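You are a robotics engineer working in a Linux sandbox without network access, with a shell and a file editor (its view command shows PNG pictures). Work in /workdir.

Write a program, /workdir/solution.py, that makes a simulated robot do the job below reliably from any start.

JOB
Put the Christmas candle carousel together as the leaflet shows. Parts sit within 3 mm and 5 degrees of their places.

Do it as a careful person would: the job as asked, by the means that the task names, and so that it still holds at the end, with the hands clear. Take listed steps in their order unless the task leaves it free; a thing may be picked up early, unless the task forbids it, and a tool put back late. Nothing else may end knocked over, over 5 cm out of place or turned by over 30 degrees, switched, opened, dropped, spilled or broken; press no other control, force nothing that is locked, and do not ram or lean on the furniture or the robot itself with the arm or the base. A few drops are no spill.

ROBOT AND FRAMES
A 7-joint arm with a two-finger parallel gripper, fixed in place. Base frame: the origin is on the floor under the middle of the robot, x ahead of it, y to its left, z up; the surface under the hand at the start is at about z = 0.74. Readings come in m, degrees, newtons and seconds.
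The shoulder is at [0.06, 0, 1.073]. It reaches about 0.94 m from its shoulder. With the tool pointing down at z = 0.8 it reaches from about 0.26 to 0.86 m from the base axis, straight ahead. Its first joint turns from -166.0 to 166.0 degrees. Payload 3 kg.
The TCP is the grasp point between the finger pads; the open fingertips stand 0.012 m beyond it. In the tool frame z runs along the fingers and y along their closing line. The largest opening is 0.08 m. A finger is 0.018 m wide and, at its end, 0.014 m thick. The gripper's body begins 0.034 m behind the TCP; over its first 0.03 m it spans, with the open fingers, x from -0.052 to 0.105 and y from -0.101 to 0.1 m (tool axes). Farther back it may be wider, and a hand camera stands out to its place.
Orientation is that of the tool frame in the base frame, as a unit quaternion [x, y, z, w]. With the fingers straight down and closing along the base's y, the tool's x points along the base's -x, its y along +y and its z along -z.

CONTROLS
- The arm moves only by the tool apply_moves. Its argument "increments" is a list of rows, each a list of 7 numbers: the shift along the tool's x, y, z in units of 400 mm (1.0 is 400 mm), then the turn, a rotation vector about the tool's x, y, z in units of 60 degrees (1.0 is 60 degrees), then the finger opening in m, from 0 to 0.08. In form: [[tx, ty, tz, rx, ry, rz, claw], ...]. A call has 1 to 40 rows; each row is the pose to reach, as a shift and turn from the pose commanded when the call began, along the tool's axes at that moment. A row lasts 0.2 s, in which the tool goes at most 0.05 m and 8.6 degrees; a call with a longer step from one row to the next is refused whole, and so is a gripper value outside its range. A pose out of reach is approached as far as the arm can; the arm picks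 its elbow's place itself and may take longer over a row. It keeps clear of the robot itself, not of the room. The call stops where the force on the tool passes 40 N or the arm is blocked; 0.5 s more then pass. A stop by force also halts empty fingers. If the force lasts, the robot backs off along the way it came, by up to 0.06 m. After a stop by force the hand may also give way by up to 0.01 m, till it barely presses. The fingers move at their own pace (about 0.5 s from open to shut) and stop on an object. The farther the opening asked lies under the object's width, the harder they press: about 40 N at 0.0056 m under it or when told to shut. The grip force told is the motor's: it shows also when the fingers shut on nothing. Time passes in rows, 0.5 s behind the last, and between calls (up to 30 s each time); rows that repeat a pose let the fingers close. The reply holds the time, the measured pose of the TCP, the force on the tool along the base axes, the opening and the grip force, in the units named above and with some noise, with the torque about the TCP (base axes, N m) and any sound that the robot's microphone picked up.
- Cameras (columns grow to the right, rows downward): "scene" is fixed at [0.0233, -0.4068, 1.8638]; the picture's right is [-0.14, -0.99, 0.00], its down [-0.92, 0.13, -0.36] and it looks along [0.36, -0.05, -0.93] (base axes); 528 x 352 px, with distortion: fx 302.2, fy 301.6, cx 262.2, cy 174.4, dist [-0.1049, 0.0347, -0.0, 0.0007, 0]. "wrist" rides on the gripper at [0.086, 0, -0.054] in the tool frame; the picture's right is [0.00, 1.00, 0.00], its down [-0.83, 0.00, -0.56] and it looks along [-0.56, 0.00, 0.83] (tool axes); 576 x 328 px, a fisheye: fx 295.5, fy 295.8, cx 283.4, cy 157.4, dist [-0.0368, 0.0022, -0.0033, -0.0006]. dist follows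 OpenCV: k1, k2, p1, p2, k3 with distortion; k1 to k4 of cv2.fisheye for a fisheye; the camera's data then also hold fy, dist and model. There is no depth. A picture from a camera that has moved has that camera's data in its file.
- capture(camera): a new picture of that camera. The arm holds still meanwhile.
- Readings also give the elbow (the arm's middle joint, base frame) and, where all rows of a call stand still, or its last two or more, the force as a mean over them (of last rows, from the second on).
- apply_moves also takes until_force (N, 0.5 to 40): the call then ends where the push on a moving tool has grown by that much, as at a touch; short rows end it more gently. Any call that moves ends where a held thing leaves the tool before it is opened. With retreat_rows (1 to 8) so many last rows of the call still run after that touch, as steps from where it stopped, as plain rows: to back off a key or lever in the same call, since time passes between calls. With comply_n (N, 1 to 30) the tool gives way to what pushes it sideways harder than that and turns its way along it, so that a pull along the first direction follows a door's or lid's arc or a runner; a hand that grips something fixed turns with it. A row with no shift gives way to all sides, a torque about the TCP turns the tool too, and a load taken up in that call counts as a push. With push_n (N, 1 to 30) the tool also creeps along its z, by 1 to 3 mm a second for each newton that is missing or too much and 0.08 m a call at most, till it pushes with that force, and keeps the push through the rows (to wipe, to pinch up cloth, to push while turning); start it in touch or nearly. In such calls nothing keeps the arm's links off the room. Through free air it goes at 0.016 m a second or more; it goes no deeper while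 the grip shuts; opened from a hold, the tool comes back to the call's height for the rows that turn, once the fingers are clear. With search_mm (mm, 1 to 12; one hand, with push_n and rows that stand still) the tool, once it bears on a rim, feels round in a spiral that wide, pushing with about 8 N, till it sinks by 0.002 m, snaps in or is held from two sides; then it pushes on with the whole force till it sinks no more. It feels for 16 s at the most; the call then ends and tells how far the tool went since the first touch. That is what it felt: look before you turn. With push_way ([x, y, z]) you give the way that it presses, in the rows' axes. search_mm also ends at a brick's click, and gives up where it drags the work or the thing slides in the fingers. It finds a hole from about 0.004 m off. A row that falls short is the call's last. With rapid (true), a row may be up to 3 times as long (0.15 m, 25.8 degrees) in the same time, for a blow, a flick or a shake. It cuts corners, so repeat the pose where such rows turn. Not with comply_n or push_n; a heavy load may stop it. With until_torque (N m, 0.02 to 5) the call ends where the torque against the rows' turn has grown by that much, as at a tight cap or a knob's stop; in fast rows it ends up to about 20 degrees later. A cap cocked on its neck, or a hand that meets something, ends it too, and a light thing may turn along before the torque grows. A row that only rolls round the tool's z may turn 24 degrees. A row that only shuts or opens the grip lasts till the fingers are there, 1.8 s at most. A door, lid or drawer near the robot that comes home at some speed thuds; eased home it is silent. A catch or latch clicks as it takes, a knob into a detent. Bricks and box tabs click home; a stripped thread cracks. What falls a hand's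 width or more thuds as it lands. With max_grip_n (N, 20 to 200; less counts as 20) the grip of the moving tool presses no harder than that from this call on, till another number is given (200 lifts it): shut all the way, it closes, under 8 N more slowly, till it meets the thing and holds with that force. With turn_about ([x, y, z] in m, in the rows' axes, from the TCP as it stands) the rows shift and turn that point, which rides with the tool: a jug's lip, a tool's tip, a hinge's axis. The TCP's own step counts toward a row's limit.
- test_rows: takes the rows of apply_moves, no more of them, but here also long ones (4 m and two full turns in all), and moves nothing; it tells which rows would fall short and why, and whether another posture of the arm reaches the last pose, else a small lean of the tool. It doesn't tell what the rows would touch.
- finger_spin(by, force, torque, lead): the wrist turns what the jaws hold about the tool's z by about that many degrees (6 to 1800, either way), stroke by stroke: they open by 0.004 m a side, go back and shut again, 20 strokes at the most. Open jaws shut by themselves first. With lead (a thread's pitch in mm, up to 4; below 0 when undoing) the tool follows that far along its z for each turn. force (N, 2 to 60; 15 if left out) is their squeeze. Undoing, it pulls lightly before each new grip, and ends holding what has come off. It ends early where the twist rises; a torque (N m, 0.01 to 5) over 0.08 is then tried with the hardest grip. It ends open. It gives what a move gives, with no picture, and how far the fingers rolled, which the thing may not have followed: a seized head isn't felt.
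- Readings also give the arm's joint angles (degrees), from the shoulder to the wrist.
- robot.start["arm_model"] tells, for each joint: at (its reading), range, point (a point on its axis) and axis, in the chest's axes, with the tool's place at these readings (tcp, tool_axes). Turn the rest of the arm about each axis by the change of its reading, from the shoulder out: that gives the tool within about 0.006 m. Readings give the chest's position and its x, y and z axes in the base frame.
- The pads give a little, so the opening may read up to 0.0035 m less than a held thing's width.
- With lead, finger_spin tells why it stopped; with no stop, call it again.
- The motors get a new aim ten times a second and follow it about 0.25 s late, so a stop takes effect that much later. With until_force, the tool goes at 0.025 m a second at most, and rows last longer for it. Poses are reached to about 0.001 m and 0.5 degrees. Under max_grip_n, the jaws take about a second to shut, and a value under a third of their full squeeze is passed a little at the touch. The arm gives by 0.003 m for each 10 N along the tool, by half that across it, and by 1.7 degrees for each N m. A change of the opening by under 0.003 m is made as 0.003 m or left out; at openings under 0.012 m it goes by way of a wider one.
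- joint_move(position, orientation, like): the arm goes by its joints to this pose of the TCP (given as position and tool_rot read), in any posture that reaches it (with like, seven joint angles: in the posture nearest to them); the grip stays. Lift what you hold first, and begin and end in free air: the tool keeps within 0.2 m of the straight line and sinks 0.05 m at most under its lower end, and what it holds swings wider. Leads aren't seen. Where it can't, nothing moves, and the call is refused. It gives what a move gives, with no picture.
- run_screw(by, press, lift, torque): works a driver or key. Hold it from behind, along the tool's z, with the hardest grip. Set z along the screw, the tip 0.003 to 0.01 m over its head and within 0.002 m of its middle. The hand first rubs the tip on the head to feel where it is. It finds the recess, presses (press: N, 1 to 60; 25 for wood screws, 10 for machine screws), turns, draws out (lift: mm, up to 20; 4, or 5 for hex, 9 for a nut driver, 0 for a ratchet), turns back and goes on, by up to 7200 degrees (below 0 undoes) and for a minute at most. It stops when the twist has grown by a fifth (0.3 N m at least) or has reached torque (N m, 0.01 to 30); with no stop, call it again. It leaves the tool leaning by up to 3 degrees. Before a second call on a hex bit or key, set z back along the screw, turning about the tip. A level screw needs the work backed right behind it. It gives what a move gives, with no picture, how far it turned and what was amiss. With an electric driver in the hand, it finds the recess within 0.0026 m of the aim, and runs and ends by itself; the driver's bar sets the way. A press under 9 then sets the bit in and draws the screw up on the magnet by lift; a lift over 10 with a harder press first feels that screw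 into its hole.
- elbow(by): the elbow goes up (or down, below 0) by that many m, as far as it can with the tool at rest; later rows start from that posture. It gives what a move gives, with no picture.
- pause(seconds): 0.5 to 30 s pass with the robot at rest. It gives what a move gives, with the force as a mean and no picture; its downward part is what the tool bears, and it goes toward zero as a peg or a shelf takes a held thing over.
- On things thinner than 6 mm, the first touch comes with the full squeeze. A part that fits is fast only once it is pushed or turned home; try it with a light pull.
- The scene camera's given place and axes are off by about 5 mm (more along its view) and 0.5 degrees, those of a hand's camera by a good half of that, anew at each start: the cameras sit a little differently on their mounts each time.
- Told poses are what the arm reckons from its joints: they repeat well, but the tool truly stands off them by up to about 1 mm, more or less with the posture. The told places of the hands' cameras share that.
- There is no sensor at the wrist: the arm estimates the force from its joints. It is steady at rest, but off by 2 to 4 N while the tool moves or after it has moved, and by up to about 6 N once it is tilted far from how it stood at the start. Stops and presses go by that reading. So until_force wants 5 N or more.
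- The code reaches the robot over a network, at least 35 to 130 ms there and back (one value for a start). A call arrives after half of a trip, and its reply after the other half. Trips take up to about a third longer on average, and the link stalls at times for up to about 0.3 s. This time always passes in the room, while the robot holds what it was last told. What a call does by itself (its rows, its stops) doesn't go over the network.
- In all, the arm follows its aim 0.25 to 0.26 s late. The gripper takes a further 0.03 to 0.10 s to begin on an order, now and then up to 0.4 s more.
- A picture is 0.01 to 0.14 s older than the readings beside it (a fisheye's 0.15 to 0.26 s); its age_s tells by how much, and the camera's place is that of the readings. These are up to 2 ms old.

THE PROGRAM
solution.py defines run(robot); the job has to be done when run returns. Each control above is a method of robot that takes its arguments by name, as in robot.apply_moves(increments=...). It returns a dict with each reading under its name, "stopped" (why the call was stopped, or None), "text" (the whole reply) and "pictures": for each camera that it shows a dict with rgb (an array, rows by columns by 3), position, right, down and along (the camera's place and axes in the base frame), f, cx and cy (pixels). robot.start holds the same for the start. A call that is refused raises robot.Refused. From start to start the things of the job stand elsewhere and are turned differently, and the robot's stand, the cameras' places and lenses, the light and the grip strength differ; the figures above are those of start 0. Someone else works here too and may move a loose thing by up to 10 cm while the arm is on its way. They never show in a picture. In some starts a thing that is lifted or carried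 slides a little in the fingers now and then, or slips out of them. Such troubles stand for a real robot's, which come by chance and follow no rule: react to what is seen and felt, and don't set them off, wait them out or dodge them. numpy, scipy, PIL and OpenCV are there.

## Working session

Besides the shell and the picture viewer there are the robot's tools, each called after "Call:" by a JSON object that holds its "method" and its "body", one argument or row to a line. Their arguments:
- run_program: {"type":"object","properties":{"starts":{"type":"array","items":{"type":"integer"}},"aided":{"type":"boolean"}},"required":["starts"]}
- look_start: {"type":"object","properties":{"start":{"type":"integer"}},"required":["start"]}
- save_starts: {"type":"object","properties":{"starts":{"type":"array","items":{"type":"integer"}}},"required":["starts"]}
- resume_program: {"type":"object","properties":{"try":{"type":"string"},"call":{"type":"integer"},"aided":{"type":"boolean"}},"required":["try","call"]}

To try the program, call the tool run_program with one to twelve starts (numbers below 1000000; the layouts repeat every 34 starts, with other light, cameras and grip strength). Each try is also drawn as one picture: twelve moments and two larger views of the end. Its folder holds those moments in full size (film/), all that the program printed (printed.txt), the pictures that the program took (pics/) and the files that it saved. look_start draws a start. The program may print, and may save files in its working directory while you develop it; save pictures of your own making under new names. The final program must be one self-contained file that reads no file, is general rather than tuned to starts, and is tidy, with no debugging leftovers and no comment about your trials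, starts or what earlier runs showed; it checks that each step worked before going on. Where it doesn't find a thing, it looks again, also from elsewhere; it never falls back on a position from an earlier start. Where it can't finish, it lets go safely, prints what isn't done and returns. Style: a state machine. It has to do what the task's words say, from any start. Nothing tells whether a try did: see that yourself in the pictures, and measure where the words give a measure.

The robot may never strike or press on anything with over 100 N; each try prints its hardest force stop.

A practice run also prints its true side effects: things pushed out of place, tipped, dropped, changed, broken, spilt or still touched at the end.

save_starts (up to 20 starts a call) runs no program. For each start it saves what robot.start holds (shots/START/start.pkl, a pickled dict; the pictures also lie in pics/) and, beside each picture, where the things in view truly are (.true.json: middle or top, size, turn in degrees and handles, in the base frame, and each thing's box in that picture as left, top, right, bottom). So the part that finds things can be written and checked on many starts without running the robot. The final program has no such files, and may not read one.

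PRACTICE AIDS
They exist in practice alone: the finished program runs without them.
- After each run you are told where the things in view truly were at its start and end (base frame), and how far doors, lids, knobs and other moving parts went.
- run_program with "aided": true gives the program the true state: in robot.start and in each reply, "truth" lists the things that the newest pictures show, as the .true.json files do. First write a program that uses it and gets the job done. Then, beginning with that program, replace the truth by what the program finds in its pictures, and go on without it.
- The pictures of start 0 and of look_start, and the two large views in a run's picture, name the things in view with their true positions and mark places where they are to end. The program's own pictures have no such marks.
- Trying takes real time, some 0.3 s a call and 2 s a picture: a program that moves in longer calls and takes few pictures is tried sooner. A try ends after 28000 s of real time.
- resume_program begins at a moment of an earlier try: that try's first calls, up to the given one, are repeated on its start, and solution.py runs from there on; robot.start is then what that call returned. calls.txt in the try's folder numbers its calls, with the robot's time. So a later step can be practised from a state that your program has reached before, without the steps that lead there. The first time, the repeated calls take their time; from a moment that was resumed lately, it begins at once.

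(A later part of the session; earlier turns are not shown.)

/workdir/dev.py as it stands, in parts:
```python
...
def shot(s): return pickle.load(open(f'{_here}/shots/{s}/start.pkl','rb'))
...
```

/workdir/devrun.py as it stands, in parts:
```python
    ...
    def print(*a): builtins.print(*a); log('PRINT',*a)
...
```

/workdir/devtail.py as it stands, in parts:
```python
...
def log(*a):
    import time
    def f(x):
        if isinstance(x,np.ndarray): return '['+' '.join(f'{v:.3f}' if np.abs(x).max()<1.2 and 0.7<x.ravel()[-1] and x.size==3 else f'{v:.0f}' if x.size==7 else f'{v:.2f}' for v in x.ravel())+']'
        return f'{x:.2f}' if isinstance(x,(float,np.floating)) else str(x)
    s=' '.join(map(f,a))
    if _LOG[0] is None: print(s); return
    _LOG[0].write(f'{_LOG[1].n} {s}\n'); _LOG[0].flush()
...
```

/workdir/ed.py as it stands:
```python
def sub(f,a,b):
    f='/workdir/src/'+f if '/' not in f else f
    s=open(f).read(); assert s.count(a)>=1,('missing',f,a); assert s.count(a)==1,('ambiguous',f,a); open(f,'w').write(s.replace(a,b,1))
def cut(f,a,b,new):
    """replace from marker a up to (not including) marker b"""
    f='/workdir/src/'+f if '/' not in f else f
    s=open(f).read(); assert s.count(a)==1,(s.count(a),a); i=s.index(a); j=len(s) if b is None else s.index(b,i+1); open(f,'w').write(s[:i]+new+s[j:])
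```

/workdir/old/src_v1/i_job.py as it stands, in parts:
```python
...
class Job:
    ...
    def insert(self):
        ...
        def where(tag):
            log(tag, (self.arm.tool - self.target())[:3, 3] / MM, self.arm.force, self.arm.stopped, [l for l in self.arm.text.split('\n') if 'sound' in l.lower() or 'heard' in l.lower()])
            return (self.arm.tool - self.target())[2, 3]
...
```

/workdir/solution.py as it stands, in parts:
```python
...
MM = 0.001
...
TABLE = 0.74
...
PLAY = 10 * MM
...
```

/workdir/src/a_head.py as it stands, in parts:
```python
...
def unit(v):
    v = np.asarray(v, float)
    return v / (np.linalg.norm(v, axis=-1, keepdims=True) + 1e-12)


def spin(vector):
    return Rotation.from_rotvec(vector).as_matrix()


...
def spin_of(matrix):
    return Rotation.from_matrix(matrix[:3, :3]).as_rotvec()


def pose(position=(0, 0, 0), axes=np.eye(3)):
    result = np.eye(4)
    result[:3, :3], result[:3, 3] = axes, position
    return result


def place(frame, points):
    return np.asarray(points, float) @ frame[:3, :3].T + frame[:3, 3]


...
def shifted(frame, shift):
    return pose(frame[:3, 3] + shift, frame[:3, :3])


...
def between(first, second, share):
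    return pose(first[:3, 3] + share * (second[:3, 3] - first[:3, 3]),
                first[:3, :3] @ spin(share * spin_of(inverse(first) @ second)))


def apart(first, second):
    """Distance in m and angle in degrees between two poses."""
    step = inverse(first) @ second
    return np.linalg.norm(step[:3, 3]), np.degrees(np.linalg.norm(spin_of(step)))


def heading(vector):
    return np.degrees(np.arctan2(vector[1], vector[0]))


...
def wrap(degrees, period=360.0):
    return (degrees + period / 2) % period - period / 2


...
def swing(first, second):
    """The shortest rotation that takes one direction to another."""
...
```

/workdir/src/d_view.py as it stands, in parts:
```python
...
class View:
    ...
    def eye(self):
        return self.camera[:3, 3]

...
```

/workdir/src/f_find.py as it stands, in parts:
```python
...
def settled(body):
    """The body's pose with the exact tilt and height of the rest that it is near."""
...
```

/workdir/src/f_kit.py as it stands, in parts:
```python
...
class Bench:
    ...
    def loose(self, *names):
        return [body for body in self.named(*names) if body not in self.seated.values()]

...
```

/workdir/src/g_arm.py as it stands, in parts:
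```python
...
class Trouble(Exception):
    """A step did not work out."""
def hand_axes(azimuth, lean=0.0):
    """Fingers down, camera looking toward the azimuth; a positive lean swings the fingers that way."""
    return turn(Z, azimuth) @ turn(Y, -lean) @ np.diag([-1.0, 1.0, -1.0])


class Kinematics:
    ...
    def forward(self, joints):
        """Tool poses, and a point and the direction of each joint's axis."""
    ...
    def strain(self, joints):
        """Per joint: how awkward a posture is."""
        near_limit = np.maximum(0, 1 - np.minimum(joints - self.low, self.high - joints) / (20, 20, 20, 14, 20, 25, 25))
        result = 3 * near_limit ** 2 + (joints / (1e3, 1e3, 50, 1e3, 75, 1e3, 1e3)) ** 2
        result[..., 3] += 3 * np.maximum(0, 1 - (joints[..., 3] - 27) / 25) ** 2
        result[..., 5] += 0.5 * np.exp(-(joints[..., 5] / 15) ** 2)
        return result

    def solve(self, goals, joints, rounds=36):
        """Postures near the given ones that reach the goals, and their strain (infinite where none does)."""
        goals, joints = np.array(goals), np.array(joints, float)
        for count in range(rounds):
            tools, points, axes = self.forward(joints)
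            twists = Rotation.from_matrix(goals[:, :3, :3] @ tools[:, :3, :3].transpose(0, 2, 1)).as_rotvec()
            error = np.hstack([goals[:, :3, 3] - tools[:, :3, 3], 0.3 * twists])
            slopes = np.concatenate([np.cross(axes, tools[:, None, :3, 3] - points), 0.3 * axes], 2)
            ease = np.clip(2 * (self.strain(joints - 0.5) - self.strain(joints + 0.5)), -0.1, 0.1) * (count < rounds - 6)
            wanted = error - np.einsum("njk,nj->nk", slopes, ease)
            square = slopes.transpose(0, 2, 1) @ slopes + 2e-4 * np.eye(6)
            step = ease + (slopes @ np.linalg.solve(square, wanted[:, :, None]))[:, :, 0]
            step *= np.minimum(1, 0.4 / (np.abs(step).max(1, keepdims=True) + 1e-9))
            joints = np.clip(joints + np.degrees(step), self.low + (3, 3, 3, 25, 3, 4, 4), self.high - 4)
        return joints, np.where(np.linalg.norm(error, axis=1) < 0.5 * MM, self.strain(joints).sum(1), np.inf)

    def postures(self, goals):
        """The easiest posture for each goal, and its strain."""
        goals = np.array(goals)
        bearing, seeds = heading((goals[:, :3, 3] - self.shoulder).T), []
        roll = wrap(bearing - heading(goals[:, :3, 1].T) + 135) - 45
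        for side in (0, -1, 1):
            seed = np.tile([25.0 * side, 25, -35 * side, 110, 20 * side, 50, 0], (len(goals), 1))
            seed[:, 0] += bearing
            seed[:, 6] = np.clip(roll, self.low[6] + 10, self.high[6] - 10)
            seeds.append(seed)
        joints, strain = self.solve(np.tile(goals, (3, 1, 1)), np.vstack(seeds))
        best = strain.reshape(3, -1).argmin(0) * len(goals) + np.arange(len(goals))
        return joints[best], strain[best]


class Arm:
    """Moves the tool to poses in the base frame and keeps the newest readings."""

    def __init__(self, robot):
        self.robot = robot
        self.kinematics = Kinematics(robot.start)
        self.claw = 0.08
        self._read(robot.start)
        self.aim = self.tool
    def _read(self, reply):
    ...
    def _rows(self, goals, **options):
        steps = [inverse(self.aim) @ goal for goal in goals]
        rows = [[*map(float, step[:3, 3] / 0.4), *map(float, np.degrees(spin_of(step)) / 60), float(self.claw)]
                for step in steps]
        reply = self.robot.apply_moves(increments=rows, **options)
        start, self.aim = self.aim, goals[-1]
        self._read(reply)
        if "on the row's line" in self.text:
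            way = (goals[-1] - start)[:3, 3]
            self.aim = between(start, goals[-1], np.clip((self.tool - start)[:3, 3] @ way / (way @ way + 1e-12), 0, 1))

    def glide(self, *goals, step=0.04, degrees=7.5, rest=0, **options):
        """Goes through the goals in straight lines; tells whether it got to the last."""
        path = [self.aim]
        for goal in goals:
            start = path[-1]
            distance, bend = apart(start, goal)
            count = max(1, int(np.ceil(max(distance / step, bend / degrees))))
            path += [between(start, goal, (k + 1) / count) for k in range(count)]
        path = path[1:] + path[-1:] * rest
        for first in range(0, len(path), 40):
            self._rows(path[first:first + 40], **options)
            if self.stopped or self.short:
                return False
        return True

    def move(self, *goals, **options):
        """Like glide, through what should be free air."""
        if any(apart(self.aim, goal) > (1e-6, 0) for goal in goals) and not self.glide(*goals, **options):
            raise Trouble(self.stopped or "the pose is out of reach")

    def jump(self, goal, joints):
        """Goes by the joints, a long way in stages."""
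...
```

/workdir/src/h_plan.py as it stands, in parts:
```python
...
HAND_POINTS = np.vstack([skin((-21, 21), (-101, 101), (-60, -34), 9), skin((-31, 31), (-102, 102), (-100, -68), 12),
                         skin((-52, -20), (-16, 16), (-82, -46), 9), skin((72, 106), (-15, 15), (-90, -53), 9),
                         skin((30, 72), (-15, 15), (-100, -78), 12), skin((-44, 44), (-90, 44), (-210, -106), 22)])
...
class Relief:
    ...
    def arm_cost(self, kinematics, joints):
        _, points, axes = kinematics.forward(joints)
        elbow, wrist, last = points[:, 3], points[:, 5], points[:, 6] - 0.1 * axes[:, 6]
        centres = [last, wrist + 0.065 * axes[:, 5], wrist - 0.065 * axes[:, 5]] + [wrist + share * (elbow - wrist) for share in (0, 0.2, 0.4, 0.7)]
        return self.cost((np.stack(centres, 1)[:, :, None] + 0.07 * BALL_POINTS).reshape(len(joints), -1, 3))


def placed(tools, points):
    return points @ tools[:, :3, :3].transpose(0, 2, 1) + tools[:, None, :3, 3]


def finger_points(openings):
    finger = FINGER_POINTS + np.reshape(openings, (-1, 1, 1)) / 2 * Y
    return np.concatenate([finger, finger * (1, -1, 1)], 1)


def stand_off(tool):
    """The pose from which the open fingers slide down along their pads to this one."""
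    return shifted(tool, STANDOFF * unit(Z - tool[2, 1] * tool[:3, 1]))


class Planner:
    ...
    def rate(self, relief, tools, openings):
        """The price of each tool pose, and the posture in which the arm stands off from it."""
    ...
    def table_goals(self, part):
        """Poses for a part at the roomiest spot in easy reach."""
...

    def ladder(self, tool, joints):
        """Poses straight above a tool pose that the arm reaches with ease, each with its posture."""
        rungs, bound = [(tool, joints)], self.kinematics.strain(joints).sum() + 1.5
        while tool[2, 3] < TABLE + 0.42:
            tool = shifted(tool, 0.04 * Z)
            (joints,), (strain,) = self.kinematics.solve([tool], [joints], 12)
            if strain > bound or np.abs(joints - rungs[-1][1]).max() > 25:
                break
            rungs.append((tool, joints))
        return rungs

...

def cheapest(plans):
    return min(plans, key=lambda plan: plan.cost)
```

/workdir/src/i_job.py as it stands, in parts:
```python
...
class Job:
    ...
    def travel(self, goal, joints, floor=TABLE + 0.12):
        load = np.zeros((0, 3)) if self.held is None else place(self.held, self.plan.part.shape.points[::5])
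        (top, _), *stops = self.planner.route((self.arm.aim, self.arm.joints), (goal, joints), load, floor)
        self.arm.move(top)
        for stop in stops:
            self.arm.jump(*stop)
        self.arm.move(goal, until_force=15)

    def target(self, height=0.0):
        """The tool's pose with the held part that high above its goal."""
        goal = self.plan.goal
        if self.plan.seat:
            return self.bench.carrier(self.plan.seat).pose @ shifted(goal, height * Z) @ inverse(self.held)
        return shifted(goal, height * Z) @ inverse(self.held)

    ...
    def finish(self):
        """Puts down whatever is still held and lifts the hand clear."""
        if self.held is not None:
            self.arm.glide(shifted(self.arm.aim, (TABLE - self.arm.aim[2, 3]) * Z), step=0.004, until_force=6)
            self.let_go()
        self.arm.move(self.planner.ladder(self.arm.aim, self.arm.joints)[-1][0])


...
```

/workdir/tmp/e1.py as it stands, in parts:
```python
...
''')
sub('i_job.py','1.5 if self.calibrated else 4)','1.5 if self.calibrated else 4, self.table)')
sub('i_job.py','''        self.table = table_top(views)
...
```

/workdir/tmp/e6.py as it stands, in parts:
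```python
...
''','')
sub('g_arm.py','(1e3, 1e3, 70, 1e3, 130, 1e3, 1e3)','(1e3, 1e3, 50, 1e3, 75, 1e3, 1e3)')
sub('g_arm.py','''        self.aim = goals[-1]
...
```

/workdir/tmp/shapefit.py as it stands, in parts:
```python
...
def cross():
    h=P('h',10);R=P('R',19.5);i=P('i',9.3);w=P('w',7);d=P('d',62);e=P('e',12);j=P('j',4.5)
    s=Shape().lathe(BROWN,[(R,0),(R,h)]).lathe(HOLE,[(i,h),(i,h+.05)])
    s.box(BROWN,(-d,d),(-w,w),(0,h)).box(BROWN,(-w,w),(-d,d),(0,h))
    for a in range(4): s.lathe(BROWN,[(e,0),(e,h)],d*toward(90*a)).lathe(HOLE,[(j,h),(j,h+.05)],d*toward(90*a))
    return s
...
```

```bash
        saved=pickle.load(open(RESUME,'rb')); first0=pickle.load(open(os.path.dirname(RESUME)+'/start.pk','rb')); r.start=dict(robot.start,pictures=first0['pictures'],arm_model=first0['arm_model'])
    pickle.dump(r.start,open('states/start.pk','wb'))
    job=Job(r); first='survey'
    if RESUME: unpack(job,saved); first=RESUME.split('/')[-1].split('_',1)[1][:-4]
    def wrapped(name):
        inner=getattr(job,name)
        def state():
            pickle.dump(pack(job),open(f'states/{r.n:04d}_{name}.pkl','wb'))
            if os.path.exists('/workdir/STOP') or os.path.exists('STOP'): return None
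            return inner()
        state.__name__=name
        return state
    for name in STATES: setattr(job,name,wrapped(name))
    try: job.run(getattr(job,first))
    except Exception: print(traceback.format_exc()[-900:])
    print('seated',len(job.bench.seated),'real',round(time.time()-t0),'cpu',round(time.process_time()))
E
cat >> devtail.py <<'E'
SKIP=()
_SEATS=[s for st in STEPS for s in st]
def pack(job):
    b=job.bench; p=job.plan
    d={k:v for k,v in job.__dict__.items() if k not in ('robot','arm','bench','planner','plan','scene') and not callable(v)}
    return dict(d=d,table=b.table,bodies=[(x.name,x.pose) for x in b.bodies],seated={_SEATS.index(k):b.bodies.index(x) for k,x in b.seated.items()},kin=job.arm.kinematics.__dict__,aim=job.arm.aim,claw=job.arm.claw,joints=job.arm.joints,
        plan=None if p is None else tuple(p._replace(part=b.bodies.index(p.part) if p.part in b.bodies else (p.part.name,p.part.pose),grip=tuple(p.grip),seat=_SEATS.index(p.seat) if p.seat else None)))
def unpack(job,saved):
    b=job.bench; mk=lambda n,p: Body(n,SHAPES[n],p)
    job.__dict__.update(saved['d']); b.table=saved['table']; b.bodies=[mk(*x) for x in saved['bodies']]; b.seated={_SEATS[k]:b.bodies[i] for k,i in saved['seated'].items()}
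    job.arm.kinematics.__dict__.update(saved['kin']); job.arm.aim=saved['aim']; job.arm.claw=saved['claw']; job.arm.joints=saved['joints']
    if saved['plan']:
        p=Plan(*saved['plan']); job.plan=p._replace(part=mk(*p.part) if isinstance(p.part,tuple) else b.bodies[p.part],grip=Grip(*p.grip),seat=None if p.seat is None else _SEATS[p.seat])
E
python3 - <<'E'
import sys; sys.path.insert(0,'/workdir')
from ed import *
cut('/workdir/dev.py','def state(r,s,call):','def toolof','''def jobat(r,s,call,name=''):
    """the job as it was at the last state that began at or before that call"""
    f=[x for x in sorted(glob.glob(rundir(r,s)+f'/states/*{name}.pkl'),key=lambda x:(os.path.basename(x)[:4],os.path.getmtime(x))) if int(os.path.basename(x)[:4])<=call][-1]
    class R: start=pickle.load(open(rundir(r,s)+'/states/start.pk','rb'))
    j=Job(R); unpack(j,pickle.load(open(f,'rb'))); j.file=f; return j
@functools.cache
def _caps(r,s):
    files=sorted(glob.glob(rundir(r,s)+'/pics/*_wrist.png'),key=lambda f:int(os.path.basename(f).split('_')[0])); out={}
    for it in readlog(r,s):
        rep=it[2]
        if isinstance(rep,dict) and 'position' in rep: last=rep
        if isinstance(rep,dict) and rep.get('pictures',{}).get('wrist') is not None and len(out)<len(files): out[it[3]]=(files[len(out)],rep['pictures']['wrist'],last)
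    return out
def viewat(r,s,call,j):
    f,p,last=_caps(r,s)[call]; T=toolof(last)
    v=View(dict(p,rgb=cv2.imread(f)[:,:,::-1]),T@j.mount,T,last['width'],1.5,j.bench.table); v.call=call
    if j.held is not None: v.hand.append(Body(j.plan.part.name,j.plan.part.shape,T@j.held))
    return v
''')
E
cat > tmp/t7.py <<'E'
import sys; sys.path.insert(0,'/workdir')
from dev import *
r=11
for s in map(int,sys.argv[1:]):
    B=[Body(n,SHAPES[n],p) for n,p in pickle.load(open(f'tmp/world{r}_{s}.pkl','rb'))]
    class R: start=shot(s)
    j=Job(R); b=j.bench; b.bodies=B; b.table=table_top(runviews(r,s)[1:9])
    while True:
        t=time.time()
        nxt=j.choose()
        if nxt==j.spin:
            d=j.planner.spin_for(b.open_seats()); print('SPIN',d); tt=b.named('turntable')[0]; b.move(tt,turning(tt.position,d)); continue
        if nxt!=j.pick: break
        p=j.plan; pick=stand_off(p.part.pose@p.grip.before); b.bodies.remove(p.part); j.held=inverse(p.grip.after)
        st=j.planner.route((pick,p.pick_joints),(j.target(0.06),p.goal_joints),place(j.held,p.part.shape.points),TABLE+.12)
        print('   ',round(time.time()-t,1),[x[0][2,3].round(2).item() for x in st])
        p.part.pose=j.target()@j.held; b.bodies.append(p.part); j.held=None
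        if p.seat: b.seated[p.seat]=p.part
        else:
            f=pose(axes=turn(Z,heading(p.part.pose[:3,0])))@resting(p.part.shape,*RESTS[p.part.name][0]); p.part.pose=shifted(f,(p.part.centre-place(f,p.part.shape.centre))*(1,1,0))
E
python3 tmp/t7.py 15 | cut -c1-200
```

```text
turn costs turntable [1.9, 1.9, 1.9, 1.9, 2.1, 2.7, 3.4, 5.0, 3.6, 3.6, 3.6, 3.8, 3.8, 3.8, 4.1, 5.2, 3.6, 3.6, 3.3, 2.7, 2.4, 2.0, 2.0, 2.0]
PLAN turntable [0.534 0.137 0.817] 0.05 seat [0.00 0.00 122.00] lean -0.00 roll 0.00 [16 4 0 138 -0 38 36] [39 8 0 128 -0 44 -21]
    0.8 [1.0, 0.99]
turn costs turntable [3.8, 3.8, 4.1, 5.2, 3.6, 3.6, 3.3, 2.7, 2.4, 2.0, 2.0, 2.0, 1.9, 1.9, 1.9, 1.9, 2.1, 2.7, 3.4, 5.0, 3.6, 3.6, 3.6, 3.8]
PLAN snowman [0.448 0.062 0.769] 2.11 seat [0.00 0.00 41.00] lean 40.00 roll 0.00 [10 20 -0 128 -2 72 -182] [34 43 13 85 -17 93 -188]
    1.2 [1.04, 1.03]
turn costs turntable [3.8, 3.8, 4.1, 5.2, 3.6, 3.6, 3.3, 2.7, 2.4, 2.0, 2.0, 2.0, 1.9, 1.9, 1.9, 1.9, 2.1, 2.7, 3.4, 5.0, 3.6, 3.6, 3.6, 3.8]
PLAN singer [0.649 0.044 0.772] 2.51 seat [0.00 0.00 46.00] lean 40.00 roll 0.00 [-8 43 6 88 20 82 -150] [14 20 12 126 49 50 -132]
    0.9 [1.05, 1.04]
turn costs turntable [3.8, 3.8, 4.1, 5.2, 3.6, 3.6, 3.3, 2.7, 2.4, 2.0, 2.0, 2.0, 1.9, 1.9, 1.9, 1.9, 2.1, 2.7, 3.4, 5.0, 3.6, 3.6, 3.6, 3.8]
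turn costs turntable [3.8, 3.8, 4.1, 5.2, 3.6, 3.6, 3.3, 2.7, 2.4, 2.0, 2.0, 2.0, 1.9, 1.9, 1.9, 1.9, 2.1, 2.7, 3.4, 5.0, 3.6, 3.6, 3.6, 3.8]
SPIN -135.0
turn costs turntable [1.9, 1.9, 2.7, 3.4, 5.0, 3.6, 3.6, 3.6, 3.8, 3.8, 3.8, 4.0, 5.1, 3.6, 3.7, 3.3, 2.4, 2.2, 2.2, 2.0, 1.9, 1.9, 1.9, 1.9]
PLAN singer [0.767 0.009 0.772] 2.07 seat [0.00 0.00 46.00] lean 40.00 roll 0.00 [-15 57 11 66 27 78 -127] [40 43 -0 82 -3 95 -184]
    0.8 [1.05, 1.04]
PLAN post [0.805 0.165 0.808] 0.03 seat [0.00 0.00 97.00] lean -0.00 roll 0.00 [12 50 -0 67 -0 63 24] [44 17 -0 120 -0 43 -16]
    0.9 [1.03, 1.04]
PLAN post [0.772 0.201 0.806] 0.04 seat [0.00 0.00 97.00] lean -0.00 roll 0.00 [16 45 -0 77 -0 59 34] [35 19 -0 118 -0 44 65]
    0.7 [1.02, 1.04]
PLAN post [0.739 0.238 0.806] 0.05 seat [0.00 0.00 97.00] lean -0.00 roll 0.00 [19 41 -0 84 -0 56 29] [33 6 -0 136 -0 38 94]
    0.5 [1.02, 1.04]
PLAN post [0.706 0.275 0.806] 0.08 seat [0.00 0.00 97.00] lean -0.00 roll 0.00 [23 37 0 89 -0 53 -7] [43 5 0 138 -0 37 -166]
    0.4 [1.06, 1.08]
PLAN cross [0.092 0.587 0.748] 0.55 seat [38.00 0.00 14.00] lean -0.00 roll 0.00 [87 35 0 110 -0 36 5] [37 14 -0 121 -0 45 37]
    0.3 [1.02, 0.98]
PLAN candle [0.764 0.127 0.783] 0.59 seat [0.00 0.00 55.00] lean 15.00 roll 0.00 [8 54 2 65 4 75 -161] [22 20 6 122 18 44 -121]
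    0.7 [0.94, 0.96]
PLAN candle [0.731 0.164 0.783] 0.78 seat [0.00 0.00 55.00] lean 15.00 roll 0.00 [10 47 2 77 6 69 -154] [40 35 0 96 -2 64 -184]
    0.6 [0.94, 0.96]
PLAN candle [0.698 0.201 0.784] 1.00 seat [0.00 0.00 55.00] lean 15.00 roll 0.00 [13 42 3 85 7 65 -151] [30 4 8 154 7 6 -14]
    0.5 [0.98, 1.0]
PLAN candle [0.665 0.238 0.784] 1.47 seat [0.00 0.00 55.00] lean -30.00 roll 0.00 [22 53 -0 66 -1 91 -2] [62 22 -8 119 -30 56 -44]
    0.3 [0.98, 1.0]
turn costs hub [0.0, 0.0, 0.0, 0.0, 0.0, 0.0, 0.0, 0.0, 0.0, 0.1, 0.1, 1.8, 20.0, 2.3, 0.2, 0.0, 0.0, 0.0, 0.0, 0.0, 0.0, 0.0, 0.0, 0.0]
PLAN hub [0.379 0.189 0.755] 0.26 seat [0.00 0.00 17.00] lean -15.00 roll 0.00 [29 8 1 151 3 35 4] [41 13 -1 114 -5 67 -17]
    0.5 [0.98, 1.02]
PLAN vane [0.400 0.618 0.765] 0.54 seat [22.00 0.00 15.80] lean -0.00 roll 0.00 [61 42 0 92 1 51 14] [39 10 0 117 0 53 -6]
    0.5 [0.96, 1.0]
PLAN vane [0.261 0.485 0.751] 2.63 seat [22.00 0.00 13.80] lean 10.00 roll 19.00 [83 19 -16 149 0 -5 -73] [39 3 1 125 10 58 -131]
    0.5 [0.98, 1.0]
PLAN vane [0.148 0.759 0.750] 3.10 seat [22.00 0.00 13.80] lean -0.00 roll 25.00 [78 52 4 82 5 31 -150] [37 -2 1 133 0 49 -187]
    0.4 [1.02, 1.04]
PLAN vane [0.233 0.360 0.750] 4.07 seat [22.00 0.00 15.80] lean 10.00 roll 19.00 [42 10 12 169 -14 -17 -93] [38 5 -1 125 -11 44 60]Traceback (most recent call last):
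  File "/workdir/tmp/t7.py", line 15, in <module>
    st=j.planner.route((pick,p.pick_joints),(j.target(0.06),p.goal_joints),place(j.held,p.part.shape.points),TABLE+.12)
  File "/workdir/src/h_plan.py", line 218, in route
    raise Trouble("the arm finds no clear way")
dev.Trouble: the arm finds no clear way
```

```bash
cd /workdir && cat > tmp/t16.py <<'E'
import sys; sys.path.insert(0,'/workdir')
from dev import *
class R: start=shot(15)
j=Job(R); k=j.arm.kinematics
for q in ([42,10,12,169,-14,-17,-93],[38,5,-1,125,-11,44,60]):
    q=np.array(q,float); tool=k.forward(q)[0][0]; print(tool[:3,3],k.strain(q))
    for i in range(6):
        tool=shifted(tool,.04*Z); (q,),(s,)=k.solve([tool],[q],12); print(q.round(),s)
# dead zone
for r in (0.42,0.55,0.68):
  for az in range(-170,-95,10):
    t=pose((r,0,0.93),hand_axes(az)); q,s=k.postures([t])
    rnd=np.random.default_rng(0); Q=rnd.uniform(k.low,k.high,(200,7))*.7; Q[:,6]=rnd.choice([-195,105],200); Q,S=k.solve([t]*200,Q,80)
    print(r,az,q[0].round(),s.round(2),Q[S.argmin()].round(),S.min().round(2))
E
python3 tmp/t16.py
```

```text
[0.2426 0.3245 0.8206] [0.0018 0.0001 0.0576 1.2684 0.0348 0.5275 0.0086]
[ 17.   3.  25. 164. -70.  -9. -47.] inf
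[  34.    3.   19.  142. -161.  -18.   58.] inf
[  37.   -2.   17.  140. -161.  -25.   60.] inf
[  32.   -7.   21.  138. -161.  -29.   60.] inf
[  28.  -11.   25.  135. -161.  -29.   60.] inf
[  26.  -14.   25.  131. -161.  -29.   60.] inf
[0.522  0.3291 1.0016] [0.0014 0.     0.0004 0.0156 0.0215 0.002  0.0036]
[ 38.   2.  -1. 122. -10.  49.  59.] 0.040882589079421966
[ 38.  -0.  -0. 119.  -9.  55.  58.] 0.038043268143656335
[ 38.  -2.  -0. 115.  -9.  61.  57.] 0.035832691163799425
[ 38.  -3.   0. 111.  -9.  66.  56.] 0.034087385793930475
[ 38.  -3.   0. 105.  -8.  72.  55.] 0.03270242640245389
[38. -3.  0. 99. -8. 78. 55.] 0.03161742664667203
0.42 -170 [   9.  -18.  -10.  162.   -5.   36. -186.] [0.21] [   9.  -18.  -10.  162.   -5.   36. -186.] 0.21
0.42 -160 [  24.  -20.  -26.  162.  -15.   37. -190.] [0.59] [  23.  -20.  -26.  162.  -14.   37. -190.] 0.59
0.42 -150 [  25.  -20.  -28.  162.  -16.   37. -199.] [1.54] [  37.  -23.  -41.  161.  -24.   39. -193.] 1.24
0.42 -140 [  30.  -21.  -34.  162.  -19.   38. -205.] [inf] [  52.  -30.  -58.  160.  -38.   44. -193.] 2.03
0.42 -130 [-30. -21.  34. 162.  19.  38. 115.] [inf] [-52. -30.  57. 160.  38.  44. 103.] 2.0
0.42 -120 [-25. -20.  28. 162.  16.  37. 109.] [1.5] [-38. -23.  43. 161.  25.  39. 102.] 1.2
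0.42 -110 [-24. -20.  26. 162.  15.  37. 100.] [0.56] [-23. -20.  26. 162.  14.  37. 100.] 0.56
0.42 -100 [ -8. -18.   9. 162.   5.  36.  96.] [0.18] [ -9. -18.  10. 162.   5.  36.  96.] 0.18
0.55 -170 [  -3.    3.    3.  139.   -0.   39. -190.] [0.23] [  -4.    3.    4.  139.   -0.   39. -190.] 0.23
0.55 -160 [ -13.    3.   13.  139.   -1.   39. -199.] [1.25] [ -10.    3.   10.  139.   -1.   39. -199.] 1.25
0.55 -150 [  -6.    3.    6.  139.   -0.   39. -205.] [inf] [ -82.   21.   82.  137.  -31.   44. -188.] 2.98
0.55 -140 [ -13.    3.   13.  139.   -1.   39. -205.] [inf] [ -85.   33.   85.  136.  -44.   51. -189.] 3.41
0.55 -130 [ 12.   3. -12. 139.   1.  39. 115.] [inf] [ 85.  33. -85. 136.  45.  51.  98.] 3.39
0.55 -120 [  6.   3.  -6. 139.   1.  39. 115.] [inf] [ 82.  21. -82. 137.  31.  44.  98.] 2.95
0.55 -110 [ 13.   3. -13. 139.   1.  39. 109.] [1.22] [ 10.   3. -10. 139.   1.  39. 109.] 1.22
0.55 -100 [  3.   3.  -3. 139.   0.  39. 100.] [0.2] [  4.   3.  -4. 139.   0.  39. 100.] 0.2
0.68 -170 [  -9.   22.    9.  111.   -5.   48. -187.] [0.13] [  -9.   22.   10.  111.   -5.   48. -187.] 0.13
0.68 -160 [ -22.   23.   23.  111.  -12.   48. -192.] [0.61] [ -25.   24.   27.  111.  -14.   49. -191.] 0.59
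0.68 -150 [ -22.   24.   24.  111.  -12.   48. -202.] [1.84] [ -30.   25.   33.  110.  -18.   49. -198.] 1.54
0.68 -140 [ -32.   26.   35.  110.  -19.   50. -205.] [inf] [ 115.  -80.  -89.  105.  -80.   88. -180.] 4.35
0.68 -130 [ 32.  26. -35. 110.  19.  50. 115.] [inf] [ 39.  28. -42. 110.  24.  51. 114.] 2.81
0.68 -120 [ 22.  24. -24. 111.  12.  48. 112.] [1.81] [ 34.  27. -37. 110.  20.  50. 107.] 1.42
0.68 -110 [ 22.  23. -23. 111.  12.  48. 102.] [0.58] [ 24.  24. -26. 111.  14.  48. 101.] 0.57
0.68 -100 [  9.  22.  -9. 111.   5.  48.  97.] [0.1] [  9.  22. -10. 111.   5.  48.  97.] 0.1
```

```bash
cd /workdir && cat > tmp/e9.py <<'E'
import sys; sys.path.insert(0,'/workdir')
from ed import *
cut('g_arm.py','    def solve(self','class Arm:','''    def solve(self, goals, joints, rounds=36):
        """Postures near the given ones that reach the goals, and their strain (infinite where none does)."""
        goals, joints = np.array(goals), np.array(joints, float)
        low, high, free = self.low + (3, 3, 3, 25, 3, 4, 10), self.high - (4, 4, 4, 4, 4, 4, 10), np.ones(joints.shape)
        for count in range(rounds):
            tools, points, axes = self.forward(joints)
            twists = Rotation.from_matrix(goals[:, :3, :3] @ tools[:, :3, :3].transpose(0, 2, 1)).as_rotvec()
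            error = np.hstack([goals[:, :3, 3] - tools[:, :3, 3], 0.3 * twists])
            slopes = np.concatenate([np.cross(axes, tools[:, None, :3, 3] - points), 0.3 * axes], 2) * free[:, :, None]
            ease = 2 * (self.strain(joints - 0.5) - self.strain(joints + 0.5)) * (count < rounds - 6)
            ease /= np.maximum(1, np.abs(ease).max(1, keepdims=True) / 0.15)
            wanted = error - np.einsum("njk,nj->nk", slopes, ease)
            square = slopes.transpose(0, 2, 1) @ slopes + 2e-4 * np.eye(6)
            step = ease + (slopes @ np.linalg.solve(square, wanted[:, :, None]))[:, :, 0]
            step *= np.minimum(1, 0.4 / (np.abs(step).max(1, keepdims=True) + 1e-9))
            moved = joints + np.degrees(step)
            joints = np.clip(moved, low, high)
            free = (moved > low) & (moved < high)
        return joints, np.where(np.linalg.norm(error, axis=1) < 0.5 * MM, self.strain(joints).sum(1), np.inf)

    def postures(self, goals):
        """The easiest posture for each goal, and its strain."""
        goals = np.array(goals)
        bearing, seeds = heading((goals[:, :3, 3] - self.shoulder).T), []
        roll = wrap(bearing - heading(goals[:, :3, 1].T) + 135) - 45
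        for side, pitch in ((0, 25), (-1, 25), (1, 25), (-1, -25), (1, -25)):
            seed = np.tile([60.0 * side, pitch, -65 * side, 130, 1.4 * pitch * side, 50, 0], (len(goals), 1))
            seed[:, 0] += bearing
            seed[:, 6] = np.clip(roll, self.low[6] + 15, self.high[6] - 15)
            seeds.append(seed)
        joints, strain = self.solve(np.tile(goals, (len(seeds), 1, 1)), np.vstack(seeds))
        best = strain.reshape(len(seeds), -1).argmin(0) * len(goals) + np.arange(len(goals))
        return joints[best], strain[best]


''')
cut('h_plan.py','    def ladder(self','def cheapest','''    def ladder(self, relief, points, tool, joints):
        """Poses with postures that lead up from a tool pose: straight up or, where that strains the arm, toward its middle reach."""
        shoulder, rungs = self.kinematics.shoulder, [(tool, joints)]
        while tool[2, 3] < TABLE + 0.42:
            above = shifted(tool, 0.04 * Z)
            outward = (above[:3, 3] - shoulder) * (1, 1, 0)
            easy = pose(above[:3, 3] - outward + 0.48 * unit(outward), swing(tool[:3, 2], -Z) @ tool[:3, :3])
            shares = np.array([0, 0.12, 0.3])
            tools = np.array([between(above, easy, share) for share in shares])
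            postures, strain = self.kinematics.solve(tools, [joints] * len(tools), 12)
            costs = strain + 4 * shares + np.where(shares > 0, 4 * relief.cost(placed(tools, points) - 0.02 * Z), 0)
            costs[np.abs(postures - joints).max(1) > 30] = np.inf
            if np.isinf(costs.min()):
                break
            tool, joints = tools[costs.argmin()], postures[costs.argmin()]
            rungs.append((tool, joints))
        return rungs

    def route(self, start, end, load, floor):
        """Poses that lead up from the start, poses with postures between which the joints swing clear, and poses down to the end."""
        relief, points = self.relief(), np.vstack([HAND_POINTS, finger_points(0.08)[0], finger_points(0.02)[0], load])
        ladders = [self.ladder(relief, points, *start), self.ladder(relief, points, *end)]
        best, least = None, np.inf
        for detour, height in itertools.product((False, True), np.arange(floor, TABLE + 0.46, 0.04)):
            up, down = (rungs[:1 + sum(tool[2, 3] < height for tool, _ in rungs)] for rungs in ladders)
            stops = [up[-1], down[-1]]
            if detour:
                high = [(heading(tool[:2, 3] - self.kinematics.shoulder[:2]), 0, 0, 105, 0, 75, joints[6]) for tool, joints in stops]
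                stops[1:1] = zip(self.kinematics.forward(high)[0], np.array(high))
            path = np.vstack([np.linspace(first[1], second[1], 40) for first, second in zip(stops, stops[1:])])
            nearness = relief.cost(placed(self.kinematics.forward(path)[0], points), 2).max()
            cost = 4 * nearness + 0.3 * relief.arm_cost(self.kinematics, path).max() + 0.5 * detour + height - floor
            if cost < least:
                best, least = ([tool for tool, _ in up], stops[1:], [tool for tool, _ in down[::-1]]), cost
            if cost < 0.5:
                break
        if least > 5:
            raise Trouble("the arm finds no clear way")
        log("route", least, len(best[1])) if least > 0.5 else 0
        return best


''')
sub('i_job.py','''        (top, _), *stops = self.planner.route((self.arm.aim, self.arm.joints), (goal, joints), load, floor)
        self.arm.move(top)
        for stop in stops:
            self.arm.jump(*stop)
        self.arm.move(goal, until_force=15)
''','''        up, stops, down = self.planner.route((self.arm.aim, self.arm.joints), (goal, joints), load, floor)
        self.arm.move(*up[1:])
        for stop in stops:
            self.arm.jump(*stop)
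        self.arm.move(*down[1:], until_force=15)
''')
sub('i_job.py','''        self.arm.move(self.planner.ladder(self.arm.aim, self.arm.joints)[-1][0])
''','''        while self.arm.tool[2, 3] < TABLE + 0.27:
            self.arm.move(stand_off(self.arm.aim))
''')
sub('g_arm.py','''        if any(apart(self.aim, goal) > (1e-6, 0) for goal in goals) and not self.glide''','''        if goals and not self.glide''')
sub('g_arm.py','step=0.04, degrees=7.5','step=0.042, degrees=7.5')
sub('g_arm.py','''        start, self.aim = self.aim, goals[-1]
        self._read(reply)
        if "on the row's line" in self.text:
            way = (goals[-1] - start)[:3, 3]
            self.aim = between(start, goals[-1], np.clip((self.tool - start)[:3, 3] @ way / (way @ way + 1e-12), 0, 1))
''','''        path, self.aim = [self.aim, *goals], goals[-1]
        self._read(reply)
        if "on the row's line" in self.text:
            self.aim = min(map(self._nearest, path, goals), key=lambda frame: apart(frame, self.tool))

    def _nearest(self, start, end):
        way = (end - start)[:3, 3]
        return between(start, end, np.clip((self.tool - start)[:3, 3] @ way / (way @ way + 1e-12), 0, 1))
''')
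sub('/workdir/tmp/t7.py','[x[0][2,3].round(2).item() for x in st]','len(st[0]),len(st[1]),len(st[2])')
E
python3 tmp/e9.py; python3 tmp/t16.py | cut -c1-60 | tail -24; python3 tmp/t7.py 15 | cut -c1-200 | tail -17
```

```text
0.42 -170 [   9.  -18.  -10.  162.   -5.   36. -186.] [0.21]
0.42 -160 [  25.  -20.  -28.  162.  -15.   37. -189.] [0.59]
0.42 -150 [  39.  -24.  -43.  161.  -26.   39. -192.] [1.23]
0.42 -140 [  52.  -30.  -58.  160.  -38.   44. -193.] [2.03]
0.42 -130 [-52. -30.  58. 160.  38.  44. 103.] [2.] [-52. -3
0.42 -120 [-39. -24.  43. 161.  26.  39. 102.] [1.2] [-39. -
0.42 -110 [-25. -20.  28. 162.  15.  37.  99.] [0.56] [-24. 
0.42 -100 [ -9. -18.   9. 162.   5.  36.  96.] [0.18] [ -9. 
0.55 -170 [  -3.    3.    3.  139.   -0.   39. -190.] [0.23]
0.55 -160 [ -17.    3.   17.  139.   -1.   39. -199.] [1.25]
0.55 -150 [ -82.   21.   81.  137.  -30.   44. -189.] [2.98]
0.55 -140 [ -85.   33.   85.  136.  -44.   51. -189.] [3.41]
0.55 -130 [ 85.  33. -85. 136.  44.  51.  99.] [3.39] [ 85. 
0.55 -120 [ 82.  20. -81. 137.  30.  44.  99.] [2.95] [ 82. 
0.55 -110 [ 16.   3. -16. 139.   1.  39. 109.] [1.22] [ 17. 
0.55 -100 [  3.   3.  -3. 139.   0.  39. 100.] [0.2] [  4.  
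0.68 -170 [  -9.   22.    9.  111.   -5.   48. -187.] [0.13]
0.68 -160 [ -26.   24.   28.  111.  -15.   49. -190.] [0.59]
0.68 -150 [ -41.   30.   45.  110.  -26.   51. -193.] [1.37]
0.68 -140 [ -53.   38.   59.  109.  -40.   57. -195.] [2.34]
0.68 -130 [ 52.  38. -59. 109.  40.  57. 105.] [2.32] [ 53. 
0.68 -120 [ 41.  30. -45. 110.  26.  51. 103.] [1.34] [ 41. 
0.68 -110 [ 26.  24. -28. 111.  15.  49. 100.] [0.57] [ 25. 
0.68 -100 [  9.  22.  -9. 111.   5.  48.  97.] [0.1] [  9.  
    0.9 3 1 3
PLAN candle [0.731 0.164 0.783] 0.78 seat [0.00 0.00 55.00] lean 15.00 roll 0.00 [10 47 2 77 6 69 -154] [40 35 0 96 -2 64 -184]
    0.7 3 1 3
PLAN candle [0.698 0.201 0.784] 1.00 seat [0.00 0.00 55.00] lean 15.00 roll 0.00 [13 42 3 85 7 65 -151] [30 4 9 154 7 6 -14]
    0.6 4 1 4
PLAN candle [0.665 0.238 0.784] 1.47 seat [0.00 0.00 55.00] lean -30.00 roll 0.00 [22 53 -0 66 -1 91 -2] [62 22 -8 119 -30 56 -44]
    0.4 4 1 4
turn costs hub [0.0, 0.0, 0.0, 0.0, 0.0, 0.0, 0.0, 0.0, 0.0, 0.1, 0.1, 1.8, 4.0, 3.7, 0.2, 0.0, 0.0, 0.0, 0.0, 0.0, 0.0, 0.0, 0.0, 0.0]
PLAN hub [0.379 0.189 0.755] 0.26 seat [0.00 0.00 17.00] lean -15.00 roll 0.00 [29 8 1 151 3 35 4] [41 13 -1 114 -5 67 -17]
    0.6 5 1 2
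PLAN vane [0.400 0.618 0.765] 0.54 seat [22.00 0.00 15.80] lean -0.00 roll 0.00 [61 42 0 92 1 51 14] [39 10 0 117 0 53 -6]
    0.6 4 1 1
PLAN vane [0.261 0.485 0.751] 2.63 seat [22.00 0.00 13.80] lean 10.00 roll 19.00 [84 19 -15 149 7 -5 -78] [39 3 1 125 10 58 -131]
    0.5 5 1 1
PLAN vane [0.148 0.759 0.750] 3.10 seat [22.00 0.00 13.80] lean -0.00 roll 25.00 [78 52 4 82 5 31 -150] [37 -2 1 133 0 49 -187]
    0.4 6 1 2
PLAN vane [0.233 0.360 0.750] 4.14 seat [22.00 0.00 15.80] lean 10.00 roll 19.00 [38 10 17 169 -11 -17 -96] [38 5 -1 125 -11 44 60]Traceback (most recent call last):
  File "/workdir/tmp/t7.py", line 15, in <module>
    st=j.planner.route((pick,p.pick_joints),(j.target(0.06),p.goal_joints),place(j.held,p.part.shape.points),TABLE+.12)
  File "/workdir/src/h_plan.py", line 226, in route
    raise Trouble("the arm finds no clear way")
dev.Trouble: the arm finds no clear way
```

```bash
cd /workdir && cat > tmp/t16.py <<'E'
import sys; sys.path.insert(0,'/workdir'); sys.argv=['','15']
try: exec(open('tmp/t7.py').read())
except Exception as e:
    P=j.planner; relief=P.relief(); points=np.vstack([HAND_POINTS, finger_points(0.08)[0], finger_points(0.02)[0], place(j.held,p.part.shape.points)])
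    print('XX')
    for end in ((pick,p.pick_joints),(j.target(0.06),p.goal_joints)):
        print('XX',[(t[:3,3].round(2),q.round()) for t,q in P.ladder(relief,points,*end)][-1])
    path=np.linspace(p.pick_joints,(60,0,0,105,0,75,-96),14); T=P.kinematics.forward(path)[0]
    print('XX',T[:,:3,3].round(2).tolist(),relief.cost(placed(T,points),2),relief.arm_cost(P.kinematics,path))
E
python3 tmp/t16.py | grep XX
```

```text
XX
XX (array([0.25, 0.33, 0.82]), array([ 38.,  10.,  17., 169., -11., -17., -96.]))
XX (array([0.52, 0.33, 1.2 ]), array([ 38.,  -3.,   0., 105.,  -8.,  72.,  55.]))
XX [[0.25, 0.33, 0.82], [0.27, 0.35, 0.83], [0.29, 0.37, 0.84], [0.3, 0.39, 0.86], [0.32, 0.41, 0.88], [0.33, 0.42, 0.9], [0.34, 0.44, 0.93], [0.35, 0.45, 0.95], [0.36, 0.47, 0.98], [0.36, 0.48, 1.02], [0.36, 0.48, 1.05], [0.36, 0.49, 1.09], [0.35, 0.49, 1.12], [0.34, 0.49, 1.16]] [0.   0.   0.25  inf  inf 0.25 0.   0.   0.   0.   0.   0.   0.   0.  ] [0. 0. 0. 0. 0. 0. 0. 0. 0. 0. 0. 0. 0. 0.]
```

```bash
cd /workdir && cat > tmp/e9.py <<'E'
import sys; sys.path.insert(0,'/workdir')
from ed import *
cut('h_plan.py','            above = shifted(tool, 0.04 * Z)','            costs[np.abs(postures','''            outward = (tool[:3, 3] - 0.2 * tool[:3, 2] - shoulder) * (1, 1, 0)
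            aside, upright = unit(0.48 * unit(outward) - outward), spin_of(swing(tool[:3, 2], -Z))
            tools = np.array([pose(tool[:3, 3] + 0.04 * Z + shift * aside, spin(share * upright) @ tool[:3, :3]) for shift, share in easings])
            postures, strain = self.kinematics.solve(tools, [joints] * len(tools), 12)
            costs = strain + easings @ (30, 2)
            costs[1:] += 4 * relief.cost(placed(tools[1:], points) - 0.02 * Z)
''')
sub('h_plan.py','''        shoulder, rungs = self.kinematics.shoulder, [(tool, joints)]
''','''        shoulder, rungs = self.kinematics.shoulder, [(tool, joints)]
        easings = np.array(list(itertools.product((0, 0.015, 0.035), (0, 0.25))))
''')
sub('g_arm.py','''        result[..., 3] += 3 * np.maximum(0, 1 - (joints[..., 3] - 27) / 25) ** 2
''','''        result[..., 3] += 3 * np.maximum(0, np.maximum((52 - joints[..., 3]) / 25, (joints[..., 3] - 158) / 14)) ** 2
''')
E
python3 tmp/e9.py;  python3 tmp/t7.py 15 0 1 2 3 5 8 25 > tmp/o.txt; grep -c PLAN tmp/o.txt; awk '/PLAN/ && $6>3 || /TABLE/ || /route/ || /SPIN/' tmp/o.txt | cut -c1-200
```

```text
18
SPIN -135.0
PLAN vane [0.148 0.759 0.750] 3.10 seat [22.00 0.00 13.80] lean -0.00 roll 25.00 [78 52 4 82 5 31 -150] [37 -2 1 133 0 49 -187]
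PLAN vane [0.233 0.360 0.750] 5.03 seat [22.00 0.00 13.80] lean -0.00 roll 25.00 [105 12 -29 162 47 -7 -128] [35 8 0 120 0 52 50]Traceback (most recent call last):
  File "/workdir/tmp/t7.py", line 10, in <module>
    nxt=j.choose()
  File "/workdir/src/i_job.py", line 184, in choose
    self.adopt(plan)
    ~~~~~~~~~~^^^^^^
  File "/workdir/src/i_job.py", line 142, in adopt
    raise Trouble(f"there is no way to handle the {plan.part.name}")
dev.Trouble: there is no way to handle the vane
```

```bash
cd /workdir && cat > tmp/t16.py <<'E'
import sys; sys.path.insert(0,'/workdir'); sys.argv=['','15']
try: exec(open('tmp/t7.py').read())
except Exception as e:
    P=j.planner
    for v in b.loose('vane'):
        print('XX',v.centre,Rotation.from_matrix(settled(v)[:3,:3]).as_euler('xyz',True))
        G=SPARE_GRIPS['vane'][50:]
        before,after,w,pr=map(np.array,zip(*G)); rel=P.relief([v]); T=settled(v)@before
        print('XX pick',P.rate(rel,T,w+PLAY)[0].round(1), (placed(T,HAND_POINTS)[...,2].min(1)-TABLE).round(3))
        g=P.table_goals(v)[3]; T=g.pose@after
        print('XX goal',g.pose[:3,3],P.rate(rel,T,w+PLAY)[0].round(1), (placed(T,HAND_POINTS)[...,2].min(1)-TABLE).round(3))
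E
python3 tmp/t16.py | grep -A1 XX
```

```text
XX [0.5459 0.4722 0.7516] [-38.       9.     -57.6303]
XX pick [inf inf inf inf inf inf inf inf inf inf inf inf inf inf inf inf inf inf] [-0.119 -0.1   -0.134 -0.116 -0.096 -0.131 -0.12  -0.103 -0.133 -0.134 -0.1   -0.167 -0.138 -0.103 -0.168 -0.126 -0.096 -0.16 ]
XX goal [0.2026 0.4551 0.757 ] [1.  1.  1.  inf inf inf inf inf inf 1.1 1.1 1.1 inf inf inf inf inf inf] [ 0.003  0.003  0.003  0.001  0.001  0.001 -0.003 -0.003 -0.003  0.003  0.003  0.003 -0.003 -0.003 -0.003  0.001  0.001  0.001]
XX [0.3224 0.711  0.7573] [-89.     -11.     -62.7932]
XX pick [inf inf inf inf inf inf inf inf inf inf inf inf inf inf inf inf inf inf] [-0.211 -0.196 -0.218 -0.208 -0.194 -0.216 -0.204 -0.189 -0.211 -0.23  -0.223 -0.23  -0.223 -0.216 -0.224 -0.228 -0.22  -0.228]
XX goal [0.2026 0.4751 0.757 ] [1.  1.  1.  inf inf inf inf inf inf 1.1 1.1 1.1 inf inf inf inf inf inf] [ 0.003  0.003  0.003  0.001  0.001  0.001 -0.003 -0.003 -0.003  0.003  0.003  0.003 -0.003 -0.003 -0.003  0.001  0.001  0.001]
```

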